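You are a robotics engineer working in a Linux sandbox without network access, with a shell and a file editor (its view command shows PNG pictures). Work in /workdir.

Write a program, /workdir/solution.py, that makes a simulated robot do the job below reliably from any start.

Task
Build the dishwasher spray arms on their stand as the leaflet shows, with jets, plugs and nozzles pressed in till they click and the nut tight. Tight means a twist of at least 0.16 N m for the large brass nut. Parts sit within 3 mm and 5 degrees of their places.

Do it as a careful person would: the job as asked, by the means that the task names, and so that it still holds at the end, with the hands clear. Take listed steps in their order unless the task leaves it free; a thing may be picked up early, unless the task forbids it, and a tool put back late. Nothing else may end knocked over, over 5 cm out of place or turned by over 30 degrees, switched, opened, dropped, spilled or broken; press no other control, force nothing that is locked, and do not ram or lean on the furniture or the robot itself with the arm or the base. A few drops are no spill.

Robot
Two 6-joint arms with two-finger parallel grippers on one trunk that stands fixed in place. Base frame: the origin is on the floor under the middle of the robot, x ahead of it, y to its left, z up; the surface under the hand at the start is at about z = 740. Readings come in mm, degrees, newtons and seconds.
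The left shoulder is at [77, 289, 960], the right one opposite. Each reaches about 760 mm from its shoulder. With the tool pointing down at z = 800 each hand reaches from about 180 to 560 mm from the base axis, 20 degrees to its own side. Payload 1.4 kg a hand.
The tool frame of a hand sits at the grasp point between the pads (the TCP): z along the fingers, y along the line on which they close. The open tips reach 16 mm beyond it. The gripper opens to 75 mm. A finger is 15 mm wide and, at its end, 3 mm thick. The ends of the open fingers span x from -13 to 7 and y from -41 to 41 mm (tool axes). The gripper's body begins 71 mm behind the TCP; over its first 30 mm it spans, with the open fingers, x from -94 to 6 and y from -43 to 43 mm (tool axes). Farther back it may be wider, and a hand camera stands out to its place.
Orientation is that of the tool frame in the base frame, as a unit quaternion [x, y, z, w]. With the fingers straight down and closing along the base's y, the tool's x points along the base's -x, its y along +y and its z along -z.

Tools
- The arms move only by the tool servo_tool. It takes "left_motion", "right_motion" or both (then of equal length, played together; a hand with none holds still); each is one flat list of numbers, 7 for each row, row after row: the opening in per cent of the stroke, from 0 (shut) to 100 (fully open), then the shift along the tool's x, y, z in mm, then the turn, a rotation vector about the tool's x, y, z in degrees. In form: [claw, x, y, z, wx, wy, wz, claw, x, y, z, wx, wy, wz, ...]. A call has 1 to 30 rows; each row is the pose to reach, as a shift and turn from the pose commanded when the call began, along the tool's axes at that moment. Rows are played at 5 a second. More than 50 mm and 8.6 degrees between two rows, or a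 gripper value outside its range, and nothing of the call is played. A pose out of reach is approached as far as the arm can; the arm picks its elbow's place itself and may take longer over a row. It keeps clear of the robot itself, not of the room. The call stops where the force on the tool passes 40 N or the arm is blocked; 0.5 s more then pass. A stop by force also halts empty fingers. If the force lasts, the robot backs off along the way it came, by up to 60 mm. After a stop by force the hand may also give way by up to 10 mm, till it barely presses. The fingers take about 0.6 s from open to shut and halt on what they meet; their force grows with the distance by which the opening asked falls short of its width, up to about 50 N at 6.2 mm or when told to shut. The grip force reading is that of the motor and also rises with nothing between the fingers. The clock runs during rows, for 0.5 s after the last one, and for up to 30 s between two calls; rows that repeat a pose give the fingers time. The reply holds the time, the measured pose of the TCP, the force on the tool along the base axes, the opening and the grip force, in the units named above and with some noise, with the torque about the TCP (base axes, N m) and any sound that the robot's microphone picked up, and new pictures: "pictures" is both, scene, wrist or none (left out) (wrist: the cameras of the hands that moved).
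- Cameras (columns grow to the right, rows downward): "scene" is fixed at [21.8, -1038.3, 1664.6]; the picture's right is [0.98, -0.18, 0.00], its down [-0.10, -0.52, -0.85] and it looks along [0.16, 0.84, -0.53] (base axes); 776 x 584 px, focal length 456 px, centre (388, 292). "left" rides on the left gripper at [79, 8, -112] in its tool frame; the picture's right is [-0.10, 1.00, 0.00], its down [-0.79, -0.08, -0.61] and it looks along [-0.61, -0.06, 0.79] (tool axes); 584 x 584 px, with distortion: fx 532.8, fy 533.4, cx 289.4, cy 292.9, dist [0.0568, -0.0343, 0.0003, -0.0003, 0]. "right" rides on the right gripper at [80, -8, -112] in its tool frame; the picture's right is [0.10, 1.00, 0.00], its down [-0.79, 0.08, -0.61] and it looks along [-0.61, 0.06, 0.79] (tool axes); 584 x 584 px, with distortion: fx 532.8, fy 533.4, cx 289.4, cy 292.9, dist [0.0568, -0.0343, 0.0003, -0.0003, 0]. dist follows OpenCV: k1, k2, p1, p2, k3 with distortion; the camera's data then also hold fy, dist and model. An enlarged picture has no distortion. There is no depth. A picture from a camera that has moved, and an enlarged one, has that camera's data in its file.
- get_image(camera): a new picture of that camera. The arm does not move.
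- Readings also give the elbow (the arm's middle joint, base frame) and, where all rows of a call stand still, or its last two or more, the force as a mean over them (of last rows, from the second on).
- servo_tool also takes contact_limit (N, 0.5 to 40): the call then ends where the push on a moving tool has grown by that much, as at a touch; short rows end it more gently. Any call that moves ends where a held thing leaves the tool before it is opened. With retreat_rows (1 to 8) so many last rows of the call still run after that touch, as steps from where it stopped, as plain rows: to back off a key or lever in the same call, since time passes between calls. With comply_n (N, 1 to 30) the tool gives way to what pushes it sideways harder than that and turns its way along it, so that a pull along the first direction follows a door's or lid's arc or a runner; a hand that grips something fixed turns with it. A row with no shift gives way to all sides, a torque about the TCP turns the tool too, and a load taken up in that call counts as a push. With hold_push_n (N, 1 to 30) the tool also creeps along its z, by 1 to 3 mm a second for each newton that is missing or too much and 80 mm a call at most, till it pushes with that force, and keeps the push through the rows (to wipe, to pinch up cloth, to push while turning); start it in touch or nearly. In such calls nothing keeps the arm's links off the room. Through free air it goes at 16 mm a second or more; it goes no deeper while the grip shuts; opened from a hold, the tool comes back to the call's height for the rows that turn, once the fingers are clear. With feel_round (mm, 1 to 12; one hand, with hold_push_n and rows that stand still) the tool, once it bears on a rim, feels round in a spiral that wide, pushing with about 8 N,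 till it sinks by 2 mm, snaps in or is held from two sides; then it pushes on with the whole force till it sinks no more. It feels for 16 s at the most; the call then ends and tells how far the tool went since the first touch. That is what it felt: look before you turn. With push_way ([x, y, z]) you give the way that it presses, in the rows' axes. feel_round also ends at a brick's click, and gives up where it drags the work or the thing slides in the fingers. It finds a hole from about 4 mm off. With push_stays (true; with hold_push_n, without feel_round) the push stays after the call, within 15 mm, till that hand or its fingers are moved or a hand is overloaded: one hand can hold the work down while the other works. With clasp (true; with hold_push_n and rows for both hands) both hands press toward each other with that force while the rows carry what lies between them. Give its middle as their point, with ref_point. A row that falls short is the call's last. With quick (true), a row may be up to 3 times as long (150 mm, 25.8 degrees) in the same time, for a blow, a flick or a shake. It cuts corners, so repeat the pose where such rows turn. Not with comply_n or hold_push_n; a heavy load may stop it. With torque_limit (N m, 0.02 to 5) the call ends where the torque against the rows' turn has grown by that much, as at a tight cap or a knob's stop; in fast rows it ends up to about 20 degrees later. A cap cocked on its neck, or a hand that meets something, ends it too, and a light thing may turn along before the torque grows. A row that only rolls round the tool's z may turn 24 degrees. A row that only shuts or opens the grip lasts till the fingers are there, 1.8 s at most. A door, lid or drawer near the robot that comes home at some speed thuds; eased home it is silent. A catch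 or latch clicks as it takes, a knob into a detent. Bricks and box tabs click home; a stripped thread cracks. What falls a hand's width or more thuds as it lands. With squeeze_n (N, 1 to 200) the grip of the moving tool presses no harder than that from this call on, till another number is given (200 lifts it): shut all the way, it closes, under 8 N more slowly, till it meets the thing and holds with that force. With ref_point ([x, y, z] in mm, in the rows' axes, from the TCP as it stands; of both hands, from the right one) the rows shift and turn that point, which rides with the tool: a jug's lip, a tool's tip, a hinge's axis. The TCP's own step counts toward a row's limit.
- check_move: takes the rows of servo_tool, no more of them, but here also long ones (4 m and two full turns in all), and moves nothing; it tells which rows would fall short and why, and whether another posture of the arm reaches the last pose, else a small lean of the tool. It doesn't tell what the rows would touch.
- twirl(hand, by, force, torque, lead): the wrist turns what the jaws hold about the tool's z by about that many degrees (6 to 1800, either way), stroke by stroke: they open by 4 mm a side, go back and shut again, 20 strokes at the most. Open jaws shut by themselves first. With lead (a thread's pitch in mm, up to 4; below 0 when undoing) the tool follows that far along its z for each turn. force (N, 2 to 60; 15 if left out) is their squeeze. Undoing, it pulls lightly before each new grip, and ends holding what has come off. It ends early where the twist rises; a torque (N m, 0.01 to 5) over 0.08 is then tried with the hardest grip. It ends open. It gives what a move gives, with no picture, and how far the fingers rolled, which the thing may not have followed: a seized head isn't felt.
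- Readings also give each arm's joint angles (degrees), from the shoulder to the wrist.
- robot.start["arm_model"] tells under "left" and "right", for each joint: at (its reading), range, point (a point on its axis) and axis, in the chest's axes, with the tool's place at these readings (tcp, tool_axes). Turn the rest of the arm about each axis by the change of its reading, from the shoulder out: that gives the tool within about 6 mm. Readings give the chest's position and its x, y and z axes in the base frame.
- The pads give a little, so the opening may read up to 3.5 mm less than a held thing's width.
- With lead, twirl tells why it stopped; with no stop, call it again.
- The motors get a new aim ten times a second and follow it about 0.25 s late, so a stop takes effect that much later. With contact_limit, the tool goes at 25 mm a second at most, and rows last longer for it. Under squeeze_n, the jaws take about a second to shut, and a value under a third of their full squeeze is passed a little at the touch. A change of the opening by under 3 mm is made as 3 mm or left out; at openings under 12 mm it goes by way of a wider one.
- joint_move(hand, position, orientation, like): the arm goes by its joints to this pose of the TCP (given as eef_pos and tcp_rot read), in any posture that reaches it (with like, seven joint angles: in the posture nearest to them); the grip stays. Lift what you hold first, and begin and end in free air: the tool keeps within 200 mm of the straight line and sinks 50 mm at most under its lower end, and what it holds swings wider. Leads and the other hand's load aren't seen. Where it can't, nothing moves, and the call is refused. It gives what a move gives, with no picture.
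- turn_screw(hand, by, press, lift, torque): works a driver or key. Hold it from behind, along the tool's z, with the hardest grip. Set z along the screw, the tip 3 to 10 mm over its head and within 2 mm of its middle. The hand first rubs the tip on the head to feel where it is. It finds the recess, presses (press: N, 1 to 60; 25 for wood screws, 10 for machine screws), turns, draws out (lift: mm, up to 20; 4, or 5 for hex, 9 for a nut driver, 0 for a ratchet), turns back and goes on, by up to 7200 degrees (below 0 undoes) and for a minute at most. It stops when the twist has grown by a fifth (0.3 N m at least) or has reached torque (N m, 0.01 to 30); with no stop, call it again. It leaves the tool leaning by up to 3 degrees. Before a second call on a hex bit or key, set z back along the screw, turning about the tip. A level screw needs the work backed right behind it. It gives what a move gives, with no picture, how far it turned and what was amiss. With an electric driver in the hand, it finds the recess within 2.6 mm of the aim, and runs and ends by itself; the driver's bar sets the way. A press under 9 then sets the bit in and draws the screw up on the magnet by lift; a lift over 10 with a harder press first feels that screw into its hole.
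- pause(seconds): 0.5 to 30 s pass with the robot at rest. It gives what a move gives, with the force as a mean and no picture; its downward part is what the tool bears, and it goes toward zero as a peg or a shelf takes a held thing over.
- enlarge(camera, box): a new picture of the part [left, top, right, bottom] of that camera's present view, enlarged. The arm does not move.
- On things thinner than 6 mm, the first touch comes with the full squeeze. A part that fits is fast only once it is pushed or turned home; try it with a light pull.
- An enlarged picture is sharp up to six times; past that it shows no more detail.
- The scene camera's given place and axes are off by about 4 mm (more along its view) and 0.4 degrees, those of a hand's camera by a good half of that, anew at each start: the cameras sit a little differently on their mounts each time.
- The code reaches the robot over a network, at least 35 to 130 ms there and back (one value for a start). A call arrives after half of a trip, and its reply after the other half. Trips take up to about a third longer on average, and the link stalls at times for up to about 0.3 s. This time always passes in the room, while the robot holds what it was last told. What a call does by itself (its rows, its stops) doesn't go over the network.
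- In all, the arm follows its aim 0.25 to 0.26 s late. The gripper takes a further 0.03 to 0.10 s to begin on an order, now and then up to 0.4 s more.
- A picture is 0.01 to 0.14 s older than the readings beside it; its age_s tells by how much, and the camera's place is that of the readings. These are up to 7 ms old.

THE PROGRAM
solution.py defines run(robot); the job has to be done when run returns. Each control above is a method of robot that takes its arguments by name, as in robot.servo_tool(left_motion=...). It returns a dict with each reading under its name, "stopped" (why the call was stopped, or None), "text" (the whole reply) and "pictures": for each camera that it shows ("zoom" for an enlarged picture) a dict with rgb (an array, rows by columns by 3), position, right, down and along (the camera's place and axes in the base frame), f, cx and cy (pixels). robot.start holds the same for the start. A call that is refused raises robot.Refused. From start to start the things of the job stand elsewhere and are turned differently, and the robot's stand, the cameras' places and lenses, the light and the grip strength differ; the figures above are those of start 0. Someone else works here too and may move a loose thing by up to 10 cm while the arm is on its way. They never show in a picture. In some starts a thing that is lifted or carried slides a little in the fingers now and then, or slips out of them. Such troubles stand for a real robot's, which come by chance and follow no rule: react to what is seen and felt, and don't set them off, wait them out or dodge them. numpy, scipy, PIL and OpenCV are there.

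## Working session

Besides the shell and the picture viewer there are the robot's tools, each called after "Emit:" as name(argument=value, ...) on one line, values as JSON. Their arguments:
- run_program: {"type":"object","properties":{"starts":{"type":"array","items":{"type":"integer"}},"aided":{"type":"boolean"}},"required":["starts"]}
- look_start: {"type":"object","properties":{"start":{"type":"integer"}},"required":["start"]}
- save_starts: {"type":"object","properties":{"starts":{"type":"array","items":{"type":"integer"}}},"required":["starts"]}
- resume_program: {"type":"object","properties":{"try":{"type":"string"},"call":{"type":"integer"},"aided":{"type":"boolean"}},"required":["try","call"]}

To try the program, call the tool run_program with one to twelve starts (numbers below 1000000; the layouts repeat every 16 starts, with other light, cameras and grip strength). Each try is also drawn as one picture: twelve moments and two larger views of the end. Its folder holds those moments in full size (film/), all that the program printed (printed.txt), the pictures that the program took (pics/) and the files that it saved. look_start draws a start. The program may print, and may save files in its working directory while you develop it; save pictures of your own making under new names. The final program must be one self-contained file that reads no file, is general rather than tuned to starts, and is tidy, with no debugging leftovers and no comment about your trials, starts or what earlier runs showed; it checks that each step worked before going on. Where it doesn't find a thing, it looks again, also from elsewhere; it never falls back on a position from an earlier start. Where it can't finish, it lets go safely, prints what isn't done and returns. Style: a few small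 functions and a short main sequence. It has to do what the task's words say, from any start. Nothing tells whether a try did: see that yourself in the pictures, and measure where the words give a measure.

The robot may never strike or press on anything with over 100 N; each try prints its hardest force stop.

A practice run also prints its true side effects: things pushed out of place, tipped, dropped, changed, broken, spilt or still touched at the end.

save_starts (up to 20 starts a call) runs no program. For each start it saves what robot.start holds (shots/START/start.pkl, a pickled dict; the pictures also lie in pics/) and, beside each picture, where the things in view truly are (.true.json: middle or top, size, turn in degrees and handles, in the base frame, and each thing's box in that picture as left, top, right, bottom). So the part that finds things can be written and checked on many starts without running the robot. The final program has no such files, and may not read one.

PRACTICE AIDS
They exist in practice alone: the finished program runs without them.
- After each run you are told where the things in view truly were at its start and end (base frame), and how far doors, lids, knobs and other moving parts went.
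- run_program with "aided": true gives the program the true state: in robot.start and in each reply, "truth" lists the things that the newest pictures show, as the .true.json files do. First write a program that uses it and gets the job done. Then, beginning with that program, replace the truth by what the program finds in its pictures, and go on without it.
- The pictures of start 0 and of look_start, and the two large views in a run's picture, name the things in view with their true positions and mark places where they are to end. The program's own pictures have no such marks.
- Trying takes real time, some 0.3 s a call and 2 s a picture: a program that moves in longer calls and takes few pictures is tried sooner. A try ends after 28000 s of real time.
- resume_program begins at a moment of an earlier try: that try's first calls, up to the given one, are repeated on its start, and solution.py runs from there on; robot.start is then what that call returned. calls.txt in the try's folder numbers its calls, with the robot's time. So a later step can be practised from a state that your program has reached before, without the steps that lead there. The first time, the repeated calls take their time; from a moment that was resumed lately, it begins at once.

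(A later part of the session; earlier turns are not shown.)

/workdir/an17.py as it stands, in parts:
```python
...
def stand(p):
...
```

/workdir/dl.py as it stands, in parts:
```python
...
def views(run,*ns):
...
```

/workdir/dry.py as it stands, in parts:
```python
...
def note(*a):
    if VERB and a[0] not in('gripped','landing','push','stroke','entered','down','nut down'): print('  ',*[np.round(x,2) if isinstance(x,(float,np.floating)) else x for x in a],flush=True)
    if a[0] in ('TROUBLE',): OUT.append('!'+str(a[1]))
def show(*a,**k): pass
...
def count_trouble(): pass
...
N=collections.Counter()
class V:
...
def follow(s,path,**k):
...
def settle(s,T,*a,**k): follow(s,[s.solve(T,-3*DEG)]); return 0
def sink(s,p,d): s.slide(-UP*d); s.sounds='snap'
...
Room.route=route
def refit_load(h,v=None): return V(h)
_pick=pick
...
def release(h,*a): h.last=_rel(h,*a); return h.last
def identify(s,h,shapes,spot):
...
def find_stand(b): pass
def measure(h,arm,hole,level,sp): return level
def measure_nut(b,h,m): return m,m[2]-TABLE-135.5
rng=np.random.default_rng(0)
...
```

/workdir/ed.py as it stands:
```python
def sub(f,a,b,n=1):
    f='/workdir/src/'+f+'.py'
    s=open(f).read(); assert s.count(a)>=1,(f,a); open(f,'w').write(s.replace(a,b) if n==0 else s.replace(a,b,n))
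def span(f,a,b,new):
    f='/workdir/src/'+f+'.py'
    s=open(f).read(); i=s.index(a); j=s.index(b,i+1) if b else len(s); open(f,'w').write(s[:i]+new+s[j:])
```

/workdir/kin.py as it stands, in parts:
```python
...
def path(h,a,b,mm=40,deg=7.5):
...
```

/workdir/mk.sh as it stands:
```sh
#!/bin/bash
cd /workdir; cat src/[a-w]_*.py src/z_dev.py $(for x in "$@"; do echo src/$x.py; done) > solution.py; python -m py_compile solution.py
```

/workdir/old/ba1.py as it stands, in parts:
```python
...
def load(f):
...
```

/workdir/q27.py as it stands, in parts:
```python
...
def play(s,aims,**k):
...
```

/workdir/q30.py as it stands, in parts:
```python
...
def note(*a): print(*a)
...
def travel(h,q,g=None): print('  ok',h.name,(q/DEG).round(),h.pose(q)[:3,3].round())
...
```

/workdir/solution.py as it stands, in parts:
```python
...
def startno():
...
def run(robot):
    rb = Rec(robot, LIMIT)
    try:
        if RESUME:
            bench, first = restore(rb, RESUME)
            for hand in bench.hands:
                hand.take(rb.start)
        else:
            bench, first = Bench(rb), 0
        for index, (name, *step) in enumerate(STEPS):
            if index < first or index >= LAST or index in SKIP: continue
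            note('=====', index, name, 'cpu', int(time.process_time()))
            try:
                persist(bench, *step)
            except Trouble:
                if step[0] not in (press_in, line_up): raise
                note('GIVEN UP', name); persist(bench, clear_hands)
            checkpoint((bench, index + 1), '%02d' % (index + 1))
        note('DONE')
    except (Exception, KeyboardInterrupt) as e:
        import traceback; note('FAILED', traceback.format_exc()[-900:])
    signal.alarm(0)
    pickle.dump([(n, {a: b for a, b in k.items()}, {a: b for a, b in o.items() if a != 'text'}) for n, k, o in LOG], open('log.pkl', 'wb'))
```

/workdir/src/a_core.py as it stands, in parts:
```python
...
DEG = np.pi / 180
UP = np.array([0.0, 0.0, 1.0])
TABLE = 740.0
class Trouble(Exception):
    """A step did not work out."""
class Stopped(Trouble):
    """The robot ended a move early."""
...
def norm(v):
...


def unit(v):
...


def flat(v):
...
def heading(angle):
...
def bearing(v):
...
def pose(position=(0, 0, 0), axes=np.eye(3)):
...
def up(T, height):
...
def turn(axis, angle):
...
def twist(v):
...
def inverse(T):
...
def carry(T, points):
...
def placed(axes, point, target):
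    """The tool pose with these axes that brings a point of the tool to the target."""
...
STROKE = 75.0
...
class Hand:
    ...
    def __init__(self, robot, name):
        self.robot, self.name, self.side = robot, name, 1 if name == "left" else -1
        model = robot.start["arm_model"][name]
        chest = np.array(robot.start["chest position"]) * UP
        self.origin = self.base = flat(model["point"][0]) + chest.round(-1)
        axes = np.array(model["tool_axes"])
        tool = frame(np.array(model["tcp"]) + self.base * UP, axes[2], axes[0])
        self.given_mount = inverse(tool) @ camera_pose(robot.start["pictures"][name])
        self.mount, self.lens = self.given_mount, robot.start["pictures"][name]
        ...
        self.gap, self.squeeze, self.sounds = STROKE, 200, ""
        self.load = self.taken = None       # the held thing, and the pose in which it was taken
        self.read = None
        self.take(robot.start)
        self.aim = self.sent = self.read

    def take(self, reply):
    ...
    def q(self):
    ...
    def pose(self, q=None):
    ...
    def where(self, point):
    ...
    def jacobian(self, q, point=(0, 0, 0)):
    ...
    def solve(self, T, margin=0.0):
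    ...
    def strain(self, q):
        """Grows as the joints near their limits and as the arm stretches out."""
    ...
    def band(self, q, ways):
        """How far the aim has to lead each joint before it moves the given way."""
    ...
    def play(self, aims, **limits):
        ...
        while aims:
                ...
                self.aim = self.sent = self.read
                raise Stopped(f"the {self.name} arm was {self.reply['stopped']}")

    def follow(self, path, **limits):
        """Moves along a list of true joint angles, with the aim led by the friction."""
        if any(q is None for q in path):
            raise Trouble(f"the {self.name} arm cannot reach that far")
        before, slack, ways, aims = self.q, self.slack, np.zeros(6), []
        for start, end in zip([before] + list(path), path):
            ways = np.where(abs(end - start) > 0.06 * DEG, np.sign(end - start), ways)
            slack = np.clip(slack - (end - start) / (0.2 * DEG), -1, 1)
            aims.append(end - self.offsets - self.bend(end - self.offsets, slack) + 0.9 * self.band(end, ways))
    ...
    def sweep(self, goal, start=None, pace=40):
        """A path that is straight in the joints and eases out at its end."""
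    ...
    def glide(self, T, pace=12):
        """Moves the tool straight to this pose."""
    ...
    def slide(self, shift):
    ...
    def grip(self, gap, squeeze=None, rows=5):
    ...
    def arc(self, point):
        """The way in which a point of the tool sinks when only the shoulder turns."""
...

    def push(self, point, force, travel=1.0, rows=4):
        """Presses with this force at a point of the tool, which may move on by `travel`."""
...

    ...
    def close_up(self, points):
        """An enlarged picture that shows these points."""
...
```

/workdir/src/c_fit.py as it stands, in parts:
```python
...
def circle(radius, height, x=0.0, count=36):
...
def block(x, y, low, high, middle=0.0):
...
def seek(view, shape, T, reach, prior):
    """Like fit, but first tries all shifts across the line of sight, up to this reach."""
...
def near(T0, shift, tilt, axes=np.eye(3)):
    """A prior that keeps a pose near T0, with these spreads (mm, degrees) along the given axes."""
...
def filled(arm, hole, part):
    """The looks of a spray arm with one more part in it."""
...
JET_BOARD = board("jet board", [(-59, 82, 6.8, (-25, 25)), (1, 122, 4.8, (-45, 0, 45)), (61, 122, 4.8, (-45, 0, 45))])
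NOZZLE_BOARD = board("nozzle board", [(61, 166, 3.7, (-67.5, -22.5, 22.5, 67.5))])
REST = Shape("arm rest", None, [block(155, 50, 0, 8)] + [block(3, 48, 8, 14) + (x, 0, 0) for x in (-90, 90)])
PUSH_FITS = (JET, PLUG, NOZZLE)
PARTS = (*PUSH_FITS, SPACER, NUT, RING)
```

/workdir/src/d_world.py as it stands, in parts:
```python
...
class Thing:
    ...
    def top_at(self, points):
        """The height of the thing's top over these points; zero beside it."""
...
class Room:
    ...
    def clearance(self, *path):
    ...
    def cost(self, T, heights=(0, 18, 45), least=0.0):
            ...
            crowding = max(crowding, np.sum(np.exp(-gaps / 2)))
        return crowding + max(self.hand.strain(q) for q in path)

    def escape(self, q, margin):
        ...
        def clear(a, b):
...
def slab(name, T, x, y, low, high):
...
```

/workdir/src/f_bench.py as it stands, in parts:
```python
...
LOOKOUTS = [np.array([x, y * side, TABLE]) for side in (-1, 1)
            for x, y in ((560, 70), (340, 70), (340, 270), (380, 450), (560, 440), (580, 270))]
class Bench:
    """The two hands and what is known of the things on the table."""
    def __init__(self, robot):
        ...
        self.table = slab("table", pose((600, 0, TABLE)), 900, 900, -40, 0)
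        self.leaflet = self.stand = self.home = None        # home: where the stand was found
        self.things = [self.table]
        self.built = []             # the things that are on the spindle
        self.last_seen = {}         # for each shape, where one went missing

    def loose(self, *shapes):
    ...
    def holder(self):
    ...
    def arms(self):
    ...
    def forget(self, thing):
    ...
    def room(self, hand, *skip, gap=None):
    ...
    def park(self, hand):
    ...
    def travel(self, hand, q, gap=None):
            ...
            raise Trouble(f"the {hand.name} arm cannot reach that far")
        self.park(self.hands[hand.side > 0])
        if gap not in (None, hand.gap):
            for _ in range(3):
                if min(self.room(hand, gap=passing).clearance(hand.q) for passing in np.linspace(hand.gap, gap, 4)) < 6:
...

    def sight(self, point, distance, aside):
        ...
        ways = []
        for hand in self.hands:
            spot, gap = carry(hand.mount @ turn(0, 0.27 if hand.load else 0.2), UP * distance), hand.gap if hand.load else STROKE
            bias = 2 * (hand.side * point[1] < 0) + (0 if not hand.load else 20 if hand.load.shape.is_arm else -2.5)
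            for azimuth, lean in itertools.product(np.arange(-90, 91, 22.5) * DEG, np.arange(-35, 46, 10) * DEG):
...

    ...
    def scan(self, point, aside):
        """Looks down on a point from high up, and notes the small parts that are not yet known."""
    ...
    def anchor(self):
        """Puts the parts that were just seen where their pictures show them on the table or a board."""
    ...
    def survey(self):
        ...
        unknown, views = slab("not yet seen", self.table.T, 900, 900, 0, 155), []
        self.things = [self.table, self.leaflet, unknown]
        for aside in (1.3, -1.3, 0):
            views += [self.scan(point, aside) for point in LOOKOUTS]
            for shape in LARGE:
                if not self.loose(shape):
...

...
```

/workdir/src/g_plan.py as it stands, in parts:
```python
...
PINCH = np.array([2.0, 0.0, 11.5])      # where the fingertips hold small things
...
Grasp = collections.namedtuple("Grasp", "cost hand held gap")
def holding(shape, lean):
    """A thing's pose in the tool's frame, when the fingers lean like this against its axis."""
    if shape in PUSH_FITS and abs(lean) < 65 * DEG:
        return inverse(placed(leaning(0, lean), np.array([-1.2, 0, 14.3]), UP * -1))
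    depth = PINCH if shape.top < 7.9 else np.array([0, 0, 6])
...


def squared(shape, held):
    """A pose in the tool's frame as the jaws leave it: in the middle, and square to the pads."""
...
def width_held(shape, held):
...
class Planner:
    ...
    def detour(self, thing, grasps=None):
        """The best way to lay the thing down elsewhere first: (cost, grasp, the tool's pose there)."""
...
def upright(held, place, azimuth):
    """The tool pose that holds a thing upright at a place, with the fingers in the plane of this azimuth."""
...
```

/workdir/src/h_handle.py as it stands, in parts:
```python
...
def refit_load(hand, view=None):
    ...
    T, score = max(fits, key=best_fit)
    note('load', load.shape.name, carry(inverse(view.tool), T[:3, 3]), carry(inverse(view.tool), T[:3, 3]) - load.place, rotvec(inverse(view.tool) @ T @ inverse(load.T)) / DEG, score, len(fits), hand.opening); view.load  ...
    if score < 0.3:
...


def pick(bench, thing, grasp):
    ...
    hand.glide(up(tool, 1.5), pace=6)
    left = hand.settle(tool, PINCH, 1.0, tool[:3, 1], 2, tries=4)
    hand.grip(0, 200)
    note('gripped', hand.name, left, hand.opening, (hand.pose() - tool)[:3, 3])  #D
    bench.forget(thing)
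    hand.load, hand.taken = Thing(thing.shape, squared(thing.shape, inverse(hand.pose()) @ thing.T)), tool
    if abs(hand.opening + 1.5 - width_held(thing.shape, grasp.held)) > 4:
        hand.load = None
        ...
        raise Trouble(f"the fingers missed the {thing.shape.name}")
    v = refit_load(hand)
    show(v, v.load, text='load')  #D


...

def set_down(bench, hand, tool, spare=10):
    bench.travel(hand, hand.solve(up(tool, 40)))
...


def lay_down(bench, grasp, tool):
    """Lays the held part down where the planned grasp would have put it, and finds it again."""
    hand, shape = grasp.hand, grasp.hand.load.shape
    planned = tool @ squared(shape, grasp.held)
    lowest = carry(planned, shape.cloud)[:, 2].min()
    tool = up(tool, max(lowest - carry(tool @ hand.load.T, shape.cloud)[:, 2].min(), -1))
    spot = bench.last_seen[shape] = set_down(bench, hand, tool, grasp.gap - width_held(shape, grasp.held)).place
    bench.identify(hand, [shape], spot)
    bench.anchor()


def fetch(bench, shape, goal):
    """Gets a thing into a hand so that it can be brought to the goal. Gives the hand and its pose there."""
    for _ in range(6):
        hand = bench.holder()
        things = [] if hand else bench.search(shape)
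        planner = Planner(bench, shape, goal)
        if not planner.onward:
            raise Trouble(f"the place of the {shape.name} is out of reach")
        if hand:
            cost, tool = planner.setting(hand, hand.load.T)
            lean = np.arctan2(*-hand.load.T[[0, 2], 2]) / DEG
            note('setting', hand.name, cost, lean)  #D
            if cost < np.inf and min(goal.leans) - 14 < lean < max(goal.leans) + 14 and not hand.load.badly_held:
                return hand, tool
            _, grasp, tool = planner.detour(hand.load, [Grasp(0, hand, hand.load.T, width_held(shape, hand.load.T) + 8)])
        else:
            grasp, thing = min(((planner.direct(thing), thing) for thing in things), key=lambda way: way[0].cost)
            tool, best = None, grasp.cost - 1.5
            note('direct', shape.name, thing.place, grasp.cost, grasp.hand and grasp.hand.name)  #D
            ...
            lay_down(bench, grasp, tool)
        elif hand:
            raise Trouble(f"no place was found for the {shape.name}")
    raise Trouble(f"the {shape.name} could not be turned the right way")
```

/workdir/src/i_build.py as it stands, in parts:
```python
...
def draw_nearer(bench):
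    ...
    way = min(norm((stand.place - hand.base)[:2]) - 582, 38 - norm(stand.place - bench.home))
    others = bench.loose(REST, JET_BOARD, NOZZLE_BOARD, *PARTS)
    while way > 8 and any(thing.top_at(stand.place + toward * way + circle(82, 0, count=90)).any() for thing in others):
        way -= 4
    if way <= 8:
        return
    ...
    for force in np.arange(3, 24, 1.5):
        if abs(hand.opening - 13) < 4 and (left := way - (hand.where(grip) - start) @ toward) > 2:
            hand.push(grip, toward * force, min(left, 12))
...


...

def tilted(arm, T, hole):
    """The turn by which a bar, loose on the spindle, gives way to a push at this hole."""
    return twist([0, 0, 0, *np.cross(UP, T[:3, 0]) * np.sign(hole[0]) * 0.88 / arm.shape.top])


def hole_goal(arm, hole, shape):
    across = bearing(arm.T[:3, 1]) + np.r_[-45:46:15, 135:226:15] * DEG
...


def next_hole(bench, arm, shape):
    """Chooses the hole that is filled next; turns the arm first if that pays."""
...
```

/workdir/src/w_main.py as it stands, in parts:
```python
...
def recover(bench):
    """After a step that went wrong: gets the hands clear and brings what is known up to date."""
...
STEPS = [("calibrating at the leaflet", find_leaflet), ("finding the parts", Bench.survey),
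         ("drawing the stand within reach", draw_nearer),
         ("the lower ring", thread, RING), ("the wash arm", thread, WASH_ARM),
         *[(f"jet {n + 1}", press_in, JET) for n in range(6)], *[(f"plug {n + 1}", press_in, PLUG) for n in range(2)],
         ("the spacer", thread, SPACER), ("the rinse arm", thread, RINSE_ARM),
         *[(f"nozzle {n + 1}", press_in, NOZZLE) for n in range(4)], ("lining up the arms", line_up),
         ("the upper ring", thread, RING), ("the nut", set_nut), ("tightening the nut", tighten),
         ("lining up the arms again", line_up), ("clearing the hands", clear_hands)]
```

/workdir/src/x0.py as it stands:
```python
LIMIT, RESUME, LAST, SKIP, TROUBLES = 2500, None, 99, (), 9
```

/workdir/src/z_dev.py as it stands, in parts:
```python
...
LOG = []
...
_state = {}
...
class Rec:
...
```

```bash
cd /workdir; grep -B6 -A3 "heard: pop" runs/0{39,40}*/notes.txt | cut -d: -f2- | cut -c1-170 | tail -12; cat > e1.py <<'E'
from ed import *
# ---- core
sub('a_core','''        self.load = self.taken = None       # the held thing, and the pose in which it was taken
''','''        self.load = self.taken = None       # the held thing, and how and where it was taken
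        self.shunned = []                   # postures in which something went wrong
''')
sub('a_core','''                raise Stopped(f"the {self.name} arm was {self.reply['stopped']}")
''','''                raise Stopped(f"the {self.name} arm was {self.reply['stopped']}")
            if "out of reach" in self.reply["text"]:
                self.restart()

    def restart(self):
        """Makes the present pose the commanded one, after rows that fell short."""
        position, orientation, angles = (self.reply[self.name + key] for key in ("_eef_pos", "_tcp_rot", "_joint angles"))
        self.aim = self.sent = self.read
        self.take(self.robot.joint_move(hand=self.name, position=position, orientation=orientation, like=angles))
''')
sub('a_core','''    def push(self, point, force''','''    def descend(self, point, targets):
        """Goes on from sinking: leads a point of the tool down through these targets, by the shoulder and the elbow."""
        def step(target):
            return np.r_[0, np.linalg.pinv(self.jacobian(self.q, point)[:3, 1:3]) @ (target - self.where(point)), 0, 0, 0]

        ways = np.sign(step(targets[-1]))
        aim = np.where(np.arange(6) == 2, self.read + 0.9 * self.band(self.q, ways), self.aim)
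        for target in targets:
            onward = ways * np.maximum(ways * step(target), 0)
            self.play([aim + onward * share for share in (0, 0.5, 1, 1)])
            aim = self.aim

    def push(self, point, force''')
# ---- world
sub('d_world','''        return crowding + max(self.hand.strain(q) for q in path)
''','''        shunned = sum(2 * np.exp(-(norm(path[1 % len(path)] - q) / (20 * DEG)) ** 2) for q in self.hand.shunned)
        return crowding + shunned + max(self.hand.strain(q) for q in path)
''')
# ---- bench
sub('f_bench','''        self.leaflet = self.stand = self.home = None        # home: where the stand was found
        self.things = [self.table]
''','''        self.trunk = slab("trunk", pose((0, 0, TABLE)), 160, 470, 0, 165)
        self.leaflet = self.stand = self.home = None        # home: where the stand was found
        self.active = self.hands[0]
        self.things = [self.table, self.trunk]
''')
sub('f_bench','''        self.park(self.hands[hand.side > 0])
        if gap not in''','''        self.park(self.hands[hand.side > 0])
        self.active = hand
        if gap not in''')
span('f_bench','''        for hand in self.hands:
            spot, gap''','''            bias =''','''        for hand, farther in itertools.product(self.hands, (0, 35)):
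            spot = carry(hand.mount @ turn(0, 0.27 if hand.load else 0.2), UP * (distance + farther))
            gap = hand.gap if hand.load else STROKE
''')
sub('f_bench','''            bias = 2 * (hand.side * point[1] < 0) +''','''            bias = farther / 15 + 2 * (hand.side * point[1] < 0) +''')
sub('f_bench','''        self.things = [self.table, self.leaflet, unknown]
        for aside in (1.3, -1.3, 0):
            views += [self.scan(point, aside) for point in LOOKOUTS]
''','''        self.things = [self.table, self.trunk, self.leaflet, unknown]
        for aside in (1.3, -1.3, 0):
            for point in LOOKOUTS:
                with contextlib.suppress(Trouble):
                    views.append(self.scan(point, aside))
''')
# ---- plan
sub('g_plan','''np.array([-1.2, 0, 14.3]), UP * -1))''','''np.array([-1.2, 0, 14.3]), UP * min(abs(lean) / (20 * DEG) - 1.95, 0.5)))''')
# ---- handle
sub('h_handle','''    left = hand.settle(tool, PINCH, 1.0, tool[:3, 1], 2, tries=4)
    hand.grip(0, 200)
    note('gripped', hand.name, left, hand.opening, (hand.pose() - tool)[:3, 3])  #D
    bench.forget(thing)
    hand.load, hand.taken = Thing(thing.shape, squared(thing.shape, inverse(hand.pose()) @ thing.T)), tool
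''','''    left = hand.settle(tool, PINCH, 0.8, tool[:3, 1], 2, tries=7)
    note('placed', hand.name, left, (hand.pose() - tool)[:3, 3])  #D
    if left > (2.2 if thing.shape in PUSH_FITS else 4):
        hand.slide(UP * 40)
        raise Trouble(f"the fingers do not get round the {thing.shape.name}")
    hand.grip(0, 200)
    note('gripped', hand.name, left, hand.opening, (hand.pose() - tool)[:3, 3])  #D
    bench.forget(thing)
    hand.load, hand.taken = Thing(thing.shape, squared(thing.shape, inverse(hand.pose()) @ thing.T)), (grasp, tool)
''')
sub('h_handle','''    v = refit_load(hand)
    show(v, v.load, text='load')  #D
''','''    refit_load(hand)
    show(_state['view'], _state['view'].load, text='load')  #D
''')
sub('h_handle',"view.load = (load.shape, T)  #D","view.load = (load.shape, T); _state['view'] = view  #D")
span('h_handle','def set_down','def fetch','''def lay_down(bench, grasp, tool):
    """Lays the held thing down where the planned grasp would have put it, and finds it again."""
    hand, shape = grasp.hand, grasp.hand.load.shape
    planned = tool @ squared(shape, grasp.held)
    lowest = carry(planned, shape.cloud)[:, 2].min()
    tool = up(tool, max(lowest - carry(tool @ hand.load.T, shape.cloud)[:, 2].min(), -1))
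    bench.travel(hand, hand.solve(up(tool, 40)))
    hand.glide(up(tool, 1), pace=7)
    hand.settle(tool, PINCH, 2.0, tries=2)
    thing = release(hand, grasp.gap - width_held(shape, grasp.held))
    if shape.is_arm:
        return bench.things.append(thing)
    bench.last_seen[shape] = thing.place
    bench.identify(hand, [shape], thing.place)
    bench.anchor()


def held_well(load, leans):
    """Whether a thing sits in the fingers about as it has to."""
    lean = np.arctan2(*-load.T[[0, 2], 2])
    slipped = load.shape in PUSH_FITS and norm(load.place - holding(load.shape, lean)[:3, 3]) > 4.5
    note('held', lean / DEG, load.place - holding(load.shape, lean)[:3, 3])  #D
    return min(leans) - 14 < lean / DEG < max(leans) + 14 and not slipped and not load.badly_held


''')
span('h_handle',"            lean = np.arctan2(*-hand.load.T","        else:\n            grasp, thing",'''            note('setting', hand.name, cost)  #D
            if cost < np.inf and held_well(hand.load, goal.leans):
                return hand, tool
            as_held = Grasp(0, hand, hand.load.T, width_held(shape, hand.load.T) + 8)
            _, grasp, tool = planner.detour(hand.load, [as_held]) if shape in PARTS else (0, None, None)
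            if tool is None:
                grasp, tool = hand.taken
''')
sub('h_handle','''        elif hand:
            raise Trouble(f"no place was found for the {shape.name}")
''','')
# ---- build
span('i_build','''    others = bench.loose(REST''','''    if way <= 8:''','''
    def in_the_way(place):
        return (any(thing.top_at(place + circle(82, 0, count=90)).any() for thing in bench.loose(REST, JET_BOARD, NOZZLE_BOARD))
                or any(norm(flat(part.place - place)) < 84 + part.shape.radius for part in bench.loose(*PARTS)))

    while way > 8 and in_the_way(stand.place + toward * way):
        way -= 4
''')
sub('i_build',"(left := way - (hand.where(grip) - start) @ toward) > 2","(left := way + 4 - (hand.where(grip) - start) @ toward) > 2")
span('i_build','def tilted','def hole_goal','''def tilted(arm, T, hole):
    """The turn by which a bar, loose on the spindle, gives way to a firm push at this hole."""
    return twist([0, 0, 0, *np.cross(UP, T[:3, 0]) * np.sign(hole[0]) * 1.12 * arm.shape.rocking ** 0.95 * (arm.shape.rocking / 0.08) ** 0.0])


''')
E
echo
```

```text
 row 3 (row 3: joint 4 at its end (1 is at the shoulder); short by 14.0 mm and 1.0 degrees)
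 row 16 (row 16: the arm would meet the other arm; short by 12.0 mm and 1.0 degrees)
runs/040_start59/notes.txt-[575 1288s] find stand 0.31
runs/040_start59/notes.txt-[575 1289s] angle steel wash arm 126.39 [-1.17 -1.39 -0.5 ] 0.43
runs/040_start59/notes.txt-[575 1289s] colours [0.] [0.]
 row 1 (row 1: joint 4 at its end (1 is at the shoulder); short by 42.0 mm and 4.0 degrees)
[581 1302s] TEXT heard: pop
runs/040_start59/notes.txt-[584 1306s] identify white ring [352.08 202.56 747.08] [0.01 0.01 1.  ] 0.31
 row 5 (row 5: the arm would meet the robot's body; short by 37.0 mm and 6.0 degrees)
runs/040_start59/notes.txt-[588 1312s] identify blue jet [305.71 -31.37 756.9 ] [-1.    0.03  0.01] 0.76
```

```bash
cd /workdir; python - <<'E'
s=open('e1.py').read()
s=s[:s.index("span('i_build','def tilted'")]
s+='''span('i_build','def tilted','def hole_goal',\'\'\'def rocking(arm):
    """The angle by which a bar, loose on the spindle, gives way to a light push."""
    return 0.88 / arm.shape.top


def tilted(arm, T, hole):
    """The turn that a firm push at this hole gives a bar; the plastic one yields more."""
    angle = rocking(arm) * (1.28 if arm.shape.colour else 1)
    return twist([0, 0, 0, *np.cross(UP, T[:3, 0]) * np.sign(hole[0]) * angle])


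\'\'\')
sub('i_build',"    if score < 0.38:\\n        raise Trouble(f\\"the {arm.shape.name} is not where","    if score < 0.31:\\n        raise Trouble(f\\"the {arm.shape.name} is not where")
sub('i_build',\'\'\'    view = refit_load(hand, hand.close_up(carry(level, hole + block(46 if arm.shape.colour is None else 66, 18, 0, 20))))
\'\'\',\'\'\'    view = look_at_hole(hand, arm, hole, level)
\'\'\')
sub('i_build','def measure(hand',\'\'\'def stem_tip(hand):
    return carry(hand.load.T, UP * hand.load.shape.bottom)


def look_at_hole(hand, arm, hole, T):
    """A picture of the held part, a hole and its neighbours, for the bar in this pose."""
    return refit_load(hand, hand.close_up(carry(T, hole + block(66 if arm.shape.colour else 46, 18, 0, 20))))


def measure(hand\'\'\')
span('i_build','def aim(','# ---------------------------------------------------------------- the nut',\'\'\'def aim(hand, arm, hole, azimuth):
    """Brings the stem's tip just over the hole, tilted as the bar will tilt. Gives the pose of the level bar."""
    level = arm.T
    for attempt in range(9):
        level = measure(hand, arm, hole, level, 0.05 if attempt else 1)
        tip, funnel = stem_tip(hand), carry(level, hole) - UP * 0.5
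        axes, slope = tilted(arm, level, hole) @ upright(hand.load.T, funnel, azimuth), hand.arc(tip) / hand.arc(tip)[2]
        off = hand.where(tip) - funnel
        landing = norm((off - slope * off[2])[:2])
        note('landing', landing, off[2])  #D
        if landing < 0.45 + 0.04 * attempt and off[2] < 7.5:
            return level
        if off[2] > 10.5:
            hand.glide(placed(axes, tip, funnel + slope * 6.5))
            hand.settle(placed(axes, tip, funnel + slope * 6), tip, 0.7, unit(slope), 1.2, 0.8 * DEG, tries=3)
        else:
            hand.settle(placed(axes, tip, funnel + slope * 4.5), tip, 0.3, unit(slope), 1.2, 1.2 * DEG, tries=4)
    raise Trouble(f"the {hand.load.shape.name} cannot be brought over its hole")


def stem_miss(hand, arm, hole, level):
    """How far the stem's tip is from the hole's mouth while it bears on the bar; None if the picture does not tell."""
    def bearing_on(depth):
        tip = hand.where(stem_tip(hand))
        swung = turn(2, bearing((tip - level[:3, 3]) * hole[0]))
        return placed(tilted(arm, swung, hole) @ swung, hole, tip + UP * depth)

    view = look_at_hole(hand, arm, hole, bearing_on(0))
    T, score = max((seek(view, arm.shape, T, 5, near(T, (2.5, 2, 3), (3, 1.5, 1.5), T[:3, :3]))
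                    for T in (bearing_on(0.7), bearing_on(7))), key=best_fit)
    note('miss', carry(inverse(T), hand.where(stem_tip(hand))) - hole, (inverse(level) @ T)[:2, 2] / DEG, carry(inverse(level), carry(T, hole)) - hole, score); show(view, view.load, (arm.shape, T), text='miss %.2f' % score)  #D
    return hand.where(stem_tip(hand)) - carry(T, hole) if score > 0.33 else None


def bear_down(hand, arm, hole, level):
    """Follows the hole down, the stem's tip in its mouth, till the bar resists. Tells whether the tip is still there."""
    give, mouth = (abs(hole[0]) - 16) * rocking(arm), carry(level, hole)
    hand.sink(stem_tip(hand), (hand.where(stem_tip(hand)) - mouth)[2] + 2)
    way = -UP * give + unit(flat(level[:3, 3] - mouth)) * 0.05 * give
    hand.descend(stem_tip(hand), [mouth - UP * 1.5 + way * share for share in np.linspace(0, 1, int(give / 4) + 2)[1:]])
    note('descended', carry(inverse(level), hand.where(stem_tip(hand))) - hole, hand.reply[hand.name + '_wrist_force'])  #D
    for _ in range(3):
        miss = stem_miss(hand, arm, hole, level)
        if miss is None or norm(miss[:2]) < 0.9:
            return True
        hand.settle(pose(-flat(miss)) @ hand.pose(), stem_tip(hand), 0.3, UP, 1, tries=4)
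    return norm(miss[:2]) < 2


def press(hand):
    """Presses harder and harder. Tells whether there was a click."""
    tip, start = stem_tip(hand), hand.where(stem_tip(hand))
    for force in (7, 13, 17, 21):
        if "snap" in hand.sounds or (start - hand.where(tip))[2] > 11 + force:
            break
        with contextlib.suppress(Stopped):
            hand.push(tip, -UP * force)
        note('push', force, hand.where(tip) - start, hand.reply[hand.name + '_wrist_force'], hand.opening)  #D
    hand.push(tip, -UP, rows=2)
    return "snap" in hand.sounds


def grip_higher(hand, level, hole, azimuth):
    """Takes hold of a part that stands half way in its hole a little farther up."""
    part, tip, pressing = hand.load, stem_tip(hand), hand.pose()
    hand.glide(placed(upright(part.T, level[:3, 3], azimuth), tip, carry(level, hole) + UP * (part.shape.bottom + 7)), pace=6)
    standing = hand.pose() @ part.T
    hand.grip(part.shape.width + 5)
    hand.settle(up(hand.pose(), 2.3), PINCH, 0.5, tries=5)
    hand.grip(0)
    part.T = squared(part.shape, inverse(hand.pose()) @ standing)
    refit_load(hand)
    hand.glide(up(pressing, 3), pace=6)


def click_in(hand, arm, hole, azimuth):
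    """One go at a hole. Tells whether the part has clicked in."""
    level, hand.sounds = aim(hand, arm, hole, azimuth), ""
    if bear_down(hand, arm, hole, level):
        for regrips_left in (2, 1, 0):
            if press(hand):
                return True
            miss = stem_miss(hand, arm, hole, level)
            if miss is None or miss[2] > -4.5 or norm(miss[:2]) > 2.5 or not regrips_left:
                break
            grip_higher(hand, level, hole, azimuth)     # the stem is in, but the fingertips have met the bar
    mouth = carry(level, hole)
    for height in (-3, 22):     # held upright, the stem comes out without taking the bar along
        hand.glide(placed(upright(hand.load.T, mouth, azimuth), stem_tip(hand), mouth + UP * height), pace=6)
    return False


def press_in(bench, shape):
    """Puts one jet, plug or nozzle into the upper arm and presses it till it clicks."""
    arm = bench.arms()[-1]
    hole = next_hole(bench, arm, shape)
    hand, tool = fetch(bench, shape, hole_goal(arm, hole, shape))
    azimuth = bearing(tool[:3, 1]) - np.pi / 2
    bench.travel(hand, hand.solve(pose(UP * 24 - heading(azimuth) * 4) @ tool, -2 * DEG))
    if not any(click_in(hand, arm, hole, azimuth) for _ in range(3)):
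        hand.load.badly_held = True
        raise Trouble(f"a {shape.name} does not click in")
    release(hand, 5)
    arm.shape = filled(arm.shape, hole, shape)


\'\'\')
span('w_main','def recover','STEPS',\'\'\'def recover(bench):
    """After a step that went wrong: gets the hands clear and brings what is known up to date."""
    bench.active.shunned.append(bench.active.q)
    for hand in bench.hands:
        if hand.load and hand.opening < 4:
            bench.last_seen[hand.load.shape], hand.load = flat(hand.where(PINCH)) + UP * TABLE, None
        if bench.room(hand).clearance(hand.q) < 10:
            with contextlib.suppress(Trouble):
                hand.slide(UP * 35)
    if bench.stand:
        with contextlib.suppress(Trouble):
            find_stand(bench)


def persist(bench, step, *arguments):
    """Does a step; tries it again, a few times, if it goes wrong. Tells whether it is done."""
    for attempt in range(6):
        try:
            if attempt:
                recover(bench)
            step(bench, *arguments)
            return True
        except (Trouble, bench.hands[0].robot.Refused, ValueError, cv2.error) as trouble:
            print(f"Trouble: {trouble}.")
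            note('TROUBLE', trouble, '' if isinstance(trouble, Trouble) else __import__('traceback').format_exc()[-700:]); count_trouble()  #D
    return False


def clear_hands(bench):
    """Puts back what is still held, and takes the hands away."""
    if hand := bench.holder():
        lay_down(bench, *hand.taken)
    for hand in bench.hands:
        bench.park(hand)


\'\'\')
sub('x2',\'\'\'            try:
                persist(bench, *step)
            except Trouble:
                if step[0] not in (press_in, line_up): raise
\'\'\',\'\'\'            if not persist(bench, *step):
                if step[0] not in (press_in, line_up): raise Trouble('gave up')
\'\'\')
'''
open('e1.py','w').write(s)
E
cp -r src src_040; python e1.py && cat > src/x4.py <<'E'
def run(robot):
    rb = Rec(robot, 200)
    bench = Bench(rb); hand = bench.hands[0]
    home = hand.q.copy()
    def lag(tag): note(tag, (hand.aim - hand.read) / DEG, hand.reply['time_s'])
    try:
        hand.follow(hand.sweep(home + np.r_[5, 3, -3, -5, 4, 4] * DEG)); lag('plain')
        hand.follow(hand.sweep(home)); lag('home')
        hand.follow(hand.sweep(home + np.r_[0, 0, 0, 25, 0, 0] * DEG)); lag('beyond')
        note(rb.r and LOG[-1][0], LOG[-1][2]['text'][:300])
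        hand.follow(hand.sweep(home + np.r_[5, 3, -3, -5, 4, 4] * DEG)); lag('plain')
        hand.follow(hand.sweep(home)); lag('home')
    except Exception:
        import traceback; note('FAILED', traceback.format_exc()[-900:])
    signal.alarm(0)
E
./mk.sh x0 x4 && echo ok
```

```text
ok
```

Emit:
run_program(starts=[0], aided=true)

```text
start 0: the program ran to its end; ended at 9 s after 6 calls; force stops 0; side effects: none; picture: runs/041_start0/film.png
truly, at the start (base frame, mm): spray arm stand middle [532.0, -80.0, 812.0], turned 69.0 degrees; white bearing ring middle [462.0, -483.0, 745.0], turned -6.0 degrees; steel wash arm middle [388.0, -60.0, 765.0], turned -90.0 degrees; orange spacer middle [407.0, -417.0, 763.0], turned 139.0 degrees; green rinse arm middle [325.0, -60.0, 762.0], turned -90.0 degrees; white bearing ring middle [596.0, -492.0, 745.0], turned -46.0 degrees; blue wash jet middle [502.0, 267.0, 756.0], turned -151.0 degrees; red end plug middle [433.0, 153.0, 758.0], turned -26.0 degrees; red end plug middle [332.0, 195.0, 750.0], turned 69.0 degrees; yellow rinse nozzle middle [335.0, -339.0, 747.0], turned 101.0 degrees; yellow rinse nozzle middle [359.0, -438.0, 747.0], turned 58.0 degrees; yellow rinse nozzle middle [562.0, -270.0, 755.0], turned -163.0 degrees; yellow rinse nozzle middle [463.0, -312.0, 755.0], turned 164.0 degrees; large brass nut middle [471.0, -257.0, 755.0], turned 147.0 degrees; arm rest board middle [358.0, -60.0, 747.0], turned -90.0 degrees; wash jet board middle [471.0, 233.0, 750.0], turned -93.0 degrees
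truly, at the end (base frame, mm): spray arm stand middle [532.0, -80.0, 812.0], turned 69.0 degrees; white bearing ring middle [462.0, -483.0, 745.0], turned -6.0 degrees; steel wash arm middle [388.0, -60.0, 765.0], turned -90.0 degrees; orange spacer middle [407.0, -417.0, 763.0], turned 139.0 degrees; green rinse arm middle [325.0, -60.0, 762.0], turned -90.0 degrees; white bearing ring middle [596.0, -492.0, 745.0], turned -46.0 degrees; blue wash jet middle [502.0, 267.0, 756.0], turned -151.0 degrees; red end plug middle [433.0, 153.0, 758.0], turned -26.0 degrees; red end plug middle [332.0, 195.0, 750.0], turned 69.0 degrees; yellow rinse nozzle middle [335.0, -339.0, 747.0], turned 101.0 degrees; yellow rinse nozzle middle [359.0, -438.0, 747.0], turned 58.0 degrees; yellow rinse nozzle middle [562.0, -270.0, 755.0], turned -163.0 degrees; yellow rinse nozzle middle [463.0, -312.0, 755.0], turned 164.0 degrees; large brass nut middle [471.0, -257.0, 755.0], turned 147.0 degrees; arm rest board middle [358.0, -60.0, 747.0], turned -90.0 degrees; wash jet board middle [471.0, 233.0, 750.0], turned -93.0 degrees
```

```bash
cd /workdir; cat runs/041*/notes.txt
```

```text
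[1 1s] plain [ 0.31  1.32 -1.38 -1.1   1.15  0.67] 1.6
[2 2s] home [-0.55 -1.47  0.48  1.57 -1.23 -0.66] 3.4
[3 2s] TEXT left hand out of reach, approached as far as the arm can: row 3 (row 3: joint 4 at its end (1 is at the shoulder); short by 28.0 mm and 7.0 degrees)
[4 3s] beyond [-0.08 -0.01 -0.07 -0.07 -0.08  0.01] 5.5
[4 3s] joint_move time_s: 5.5
left_eef_pos: [279.1, 126.4, 975.8]
left_tcp_rot: [0.005, 0.995, 0.055, -0.082]
left_wrist_force: [0.1, -0.2, -0.2]
left_moment: [0.02, -0.02, 0.01]
left_opening: 75.0
left_gripper_force: 0.0
left_joint angles: [33.5, 19.9, 0.0, 84.8, 86.7, 90.0, 32.9]
left_elbow: [151.9, 239.0, 1207.8]

[5 4s] plain [ 0.11  1.2  -0.89 -1.65  1.08  0.56] 7.5
[6 5s] home [-0.47 -1.36  0.69  1.04 -1.28 -0.45] 9.3
```

```bash
cd /workdir; tail -22 dry.py; ls -d runs/039* runs/040* | tr '\n' ' '; ls runs/040_start56/ | head -30
```

```text
    for t in b.loose(*PARTS):
        t.badly_held=False
        if not b.unclaimed(t.place[None])[0]: b.things.remove(t)
    for t in b.things:
        if not hasattr(t.shape,'solids'): t.shape.solids=[solid(x) for x in t.shape.bodies]
    for t in b.loose(RING,NUT):
        if t.place[2]<742: b.things.remove(t)
    for t in pickle.load(open(d+'/things.pkl','rb')) if os.path.exists(d+'/things.pkl') else []:
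        sh=shapeof(t)
        if sh and all(norm(p.place-t['centre'])>14 for p in b.loose(*PARTS)): b.things.append(Thing(sh,pose(t['centre'])@turn(2,t['yaw']*DEG)@turn(1,t['tilt']*DEG)@pose((0,0,-(sh.top+sh.bottom)/2))))
    N.clear(); t0=time.process_time(); line=[]
    for name,*step in STEPS[2:]:
        OUT.clear(); t1=time.process_time()
        if VERB: print(name,flush=True)
        try: step[0](b,*step[1:])
        except Trouble as e:
            line.append('%s %s FAIL %s'%(name,''.join(OUT),e))
            if VERB: traceback.print_exc()
            checkpoint(b,'dry')
            break
        line.append(''.join(OUT))
    print(d[5:],dict(N),'%.0fs'%(time.process_time()-t0),'\n   ',' | '.join(line),flush=True)
runs/039_start51 runs/040_start56 runs/040_start57 runs/040_start58 runs/040_start59 runs/040_start60 runs/040_start61 runs/040_start62 runs/040_start63 runs/040_start64 runs/040_start65 runs/040_start66 runs/040_start67 calls.txt
cp_01.pkl
cp_02.pkl
cp_03.pkl
cp_04.pkl
cp_05.pkl
cp_06.pkl
cp_07.pkl
cp_08.pkl
cp_09.pkl
cp_10.pkl
film
film.png
log.pkl
notes.txt
pics
printed.txt
solution.py
views
```

```bash
cd /workdir; python - <<'E'
s=open('dry.py').read()
s=s.replace("def measure_nut(","def stem_miss(*a): return np.zeros(3)\nHand.descend=lambda s,p,t:s.slide(t[-1]-s.where(p))\ndef measure_nut(")
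s=s.replace("    N.clear(); t0","    if not hasattr(b,'trunk'):\n        b.trunk=slab('trunk', pose((0, 0, TABLE)), 160, 470, 0, 165); b.things.append(b.trunk)\n        for h in b.hands: h.shunned=[]\n    N.clear(); t0")
s=s.replace("('gripped','landing'","('gripped','placed','descended','held','landing'")
s=s.replace("def refit_load(h,v=None): return V(h)","def refit_load(h,v=None): _state['view']=V(h); return V(h)")
open('dry.py','w').write(s)
E
ls -d runs/03[5-8]* | tr '\n' ' '; (timeout 500 python dry.py '040_start5[6-9],040_start6[01]' > v/d1.txt 2>&1 &); timeout 500 python dry.py '040_start6[23467]' > v/d2.txt 2>&1; sleep 45; cat v/d1.txt v/d2.txt | cut -c1-330
```

```text
runs/035_start32 runs/035_start33 runs/035_start34 runs/035_start35 runs/035_start36 runs/035_start37 runs/035_start38 runs/035_start39 runs/036_start40 runs/036_start41 runs/036_start42 runs/036_start43 runs/036_start44 runs/036_start45 runs/036_start46 runs/036_start47 runs/037_start48 runs/037_start49 runs/037_start50 runs/037_start51 runs/037_start52 runs/037_start53 runs/037_start54 runs/037_start55 runs/038_start48 runs/038_start49 runs/038_start50 runs/038_start51 runs/038_start52 runs/038_start53 runs/038_start54 runs/038_start55 040_start56 {'calls': 373, 'pick': 24, 'swing': 12, 'stage': 7} 18s 
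     | L1.6 | L0.4 | L0.9 | L1.3 | L3.0 | ~~L0.8>L1.0 | L1.2>L0.7 | L0.7>L1.2 | ~L0.5 | ~~L0.6 | R0.0>L0.4 | L0.5 | ~L1.4 | ~~R1.6 | R0.4>L1.7 | ~~R0.3>L1.2 | ~~ | R1.1>L1.2 | the nut  FAIL none brass nut
040_start57 {'pick': 23, 'calls': 442, 'swing': 9, 'stage': 5} 25s 
     | R0.9 | R0.1 | ~L0.6 | L1.1 | L2.0 | ~L2.1 | L0.3>R0.8 | L0.2>R0.9 | L0.6 | ~~L0.8 | R0.0 | R0.1 | R0.9 | R0.5>R1.1 | ~~R0.4>R0.9 | R0.3>R1.0 | ~~ | R1.0 | R0.4 |  | ~ | 
040_start58 {'pick': 15, 'calls': 219, 'stage': 5, 'swing': 5} 15s 
     | R1.6 | L0.1 | L2.3 | L2.1>L0.9 | L1.7>L0.8 | ~~L0.2>L0.7 | L0.2>L0.8 | L0.8>L1.1 | ~L0.3 | ~~L1.1 | the spacer  FAIL none orange spacer
040_start59 {'pick': 9, 'calls': 133, 'swing': 2, 'stage': 2} 11s 
     | R0.7 | R0.0 | ~L0.7 | L0.9 | L1.9 | ~L0.2>L0.7 | L0.2>L0.8 | jet 6  FAIL none blue jet
040_start60 {'pick': 27, 'calls': 484, 'swing': 10, 'stage': 9} 34s 
     | R1.7 | R0.0 | ~L0.5 | L0.2>L1.2 | L1.0>L1.3 | ~~L0.7>R0.7 | L0.4>R0.7 | L0.2>R0.8 | L0.6 | ~~L0.8>L0.5 | R0.4>L0.9 | R0.3 | R1.1 | R1.6 | ~~R0.3>R1.0 | R0.3>R1.0 | ~~ | R1.1 | R0.4 |  | ~ | 
040_start61 {'pick': 23, 'calls': 447, 'swing': 10, 'stage': 5} 23s 
     | R1.7 | L0.1 | L0.6 | L0.8 | L0.9 | ~~L0.6 | L1.0>L0.9 | L0.4>R1.0 | ~L0.3 | ~~R0.1>L0.4 | R0.2 | L0.3 | R1.3 | ~R1.2 | R0.4>R1.5 | ~R0.3>R1.0 | ~~ | R1.3 | R0.5 |  | ~ | 
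040_start62 {'pick': 26, 'calls': 465, 'stage': 8, 'swing': 8} 33s 
     | L1.4 | L0.0 | L0.7 | L1.5 | L0.2>L0.6 | L0.5>L0.7 | L1.5>L1.3 | ~~L0.1>L0.6 | L1.5 | ~L0.8>R0.4 | L0.0 | L0.2 | ~R1.3 | R0.2>R1.2 | ~R0.3>L0.9 | R0.5>L0.9 | ~~ | R1.4 | R0.5 |  | ~ | 
040_start63 {'pick': 25, 'calls': 466, 'swing': 11, 'stage': 7} 24s 
     | R0.7 | R0.1 | L1.5 | ~~L1.6 | L0.4>L0.9 | L0.4>L1.0 | ~~R0.9>L0.9 | L2.5>L1.0 | L0.3 | ~~L1.3 | R0.0 | L0.4 | ~R0.3 | R0.0>R1.0 | R0.0>L1.4 | ~R0.3>R1.0 | ~~ | R0.9 | R0.3 |  | ~ | 
040_start64 {'pick': 24, 'calls': 438, 'swing': 10, 'stage': 6} 25s 
     | R1.4 | R0.0 | ~L0.7 | L1.4 | L1.5 | ~~L1.2>L0.7 | L0.2>R0.7 | L0.2>L1.6 | L0.5 | ~~L1.1 | R0.0 | R0.2 | R1.5 | R0.5>R1.0 | ~~R0.3>R0.9 | R0.1>R0.9 | ~~ | R1.1 | R0.3 |  | ~ | 
040_start66 {'calls': 336, 'pick': 22, 'swing': 7, 'stage': 5} 17s 
     | R1.6 | L0.3 | L0.7 | L1.2 | L1.9 | ~~L0.3>R0.7 | L0.3>L0.7 | L0.1>L1.1 | L0.4 | ~~L0.9 | R0.5 | L1.3 | R1.2 | R1.9 | ~R3.0>R1.0 | R1.1>R1.4 | ~~ | R1.5 | the nut  FAIL none brass nut
040_start67 {'pick': 11, 'calls': 152, 'stage': 4, 'swing': 2} 11s 
     | L1.5 | L0.1 | L1.3 | L0.3>L0.8 | L0.2>L0.8 | ~~L1.5>L0.7 | L0.3>L0.7 | jet 6  FAIL none blue jet
```

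```bash
cd /workdir; grep -h CHECKPOINT runs/039_start51/notes.txt | head -8 | tr '\n' ';'; echo; grep -h CHECKPOINT runs/040_start67/notes.txt | head -8| tr '\n' ';'; echo; grep -h CHECKPOINT runs/038_start51/notes.txt | head -8| tr '\n' ';'; cat st.sh
```

```text
[30 166s] CHECKPOINT 01 call 30;[71 356s] CHECKPOINT 02 call 71;[71 356s] CHECKPOINT 03 call 71;[94 407s] CHECKPOINT 04 call 94;[111 455s] CHECKPOINT 05 call 111;[152 539s] CHECKPOINT 06 call 152;[186 615s] CHECKPOINT 07 call 186;[241 737s] CHECKPOINT 08 call 241;
[30 90s] CHECKPOINT 01 call 30;[78 320s] CHECKPOINT 02 call 78;[102 358s] CHECKPOINT 03 call 102;[123 391s] CHECKPOINT 04 call 123;[616 1179s] CHECKPOINT 05 call 616;[643 1225s] CHECKPOINT 11 call 643;date; for d in runs/$1*; do echo -n "${d#runs/}: "; grep -h "=====\|TROUBLE\|GIVEN\|FAILED\|DONE\|STOP\|out of reach\|thud" $d/notes.txt | sed -E 's/^\[([0-9]+) [0-9]+s\] ===== ([0-9]+).*/#\2@\1/; s/^\[([0-9]+) [0-9]+s\]/@\1/; s/TROUBLE the /!/; s/STOP stopped in row [0-9]+ \((.).*: (the )?/STOP \1 /; s/TEXT (.).*out of reach.*/REACH \1/' | cut -c1-52 | tr '\n' ' '; tail -1 $d/notes.txt | cut -c1-14; done
```

```bash
cd /workdir; python - <<'E'
from ed import *
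s=open('src/w_main.py').read()
s=s.replace('''("lining up the arms again", line_up), ("clearing the hands", clear_hands)]''','''("lining up the arms again", line_up)]


def run(robot):
    bench = Bench(robot)
    for index, (_, *step) in enumerate(STEPS):
        if not persist(bench, *step):
            print("Not done:", ", ".join(name for name, *_ in STEPS[index:]))
            break
    if not persist(bench, clear_hands):
        print("Not done: clearing the hands")''')
open('src/w_main.py','w').write(s)
sub('x2',"        note('DONE')","        persist(bench, clear_hands); note('DONE')")
open('src/x0.py','w').write("LIMIT, RESUME, LAST, TROUBLES = 1400, None, 99, 7\nSKIP = (5, 6, 7, 8, 9, 10) if startno() % 2 else (8, 9, 10, 11, 12, 15, 16, 17, 18)\n")
E
./mk.sh x0 x2 && python -m pyflakes solution.py 2>&1 | head
```

```text
python3.13: No module named pyflakes
```

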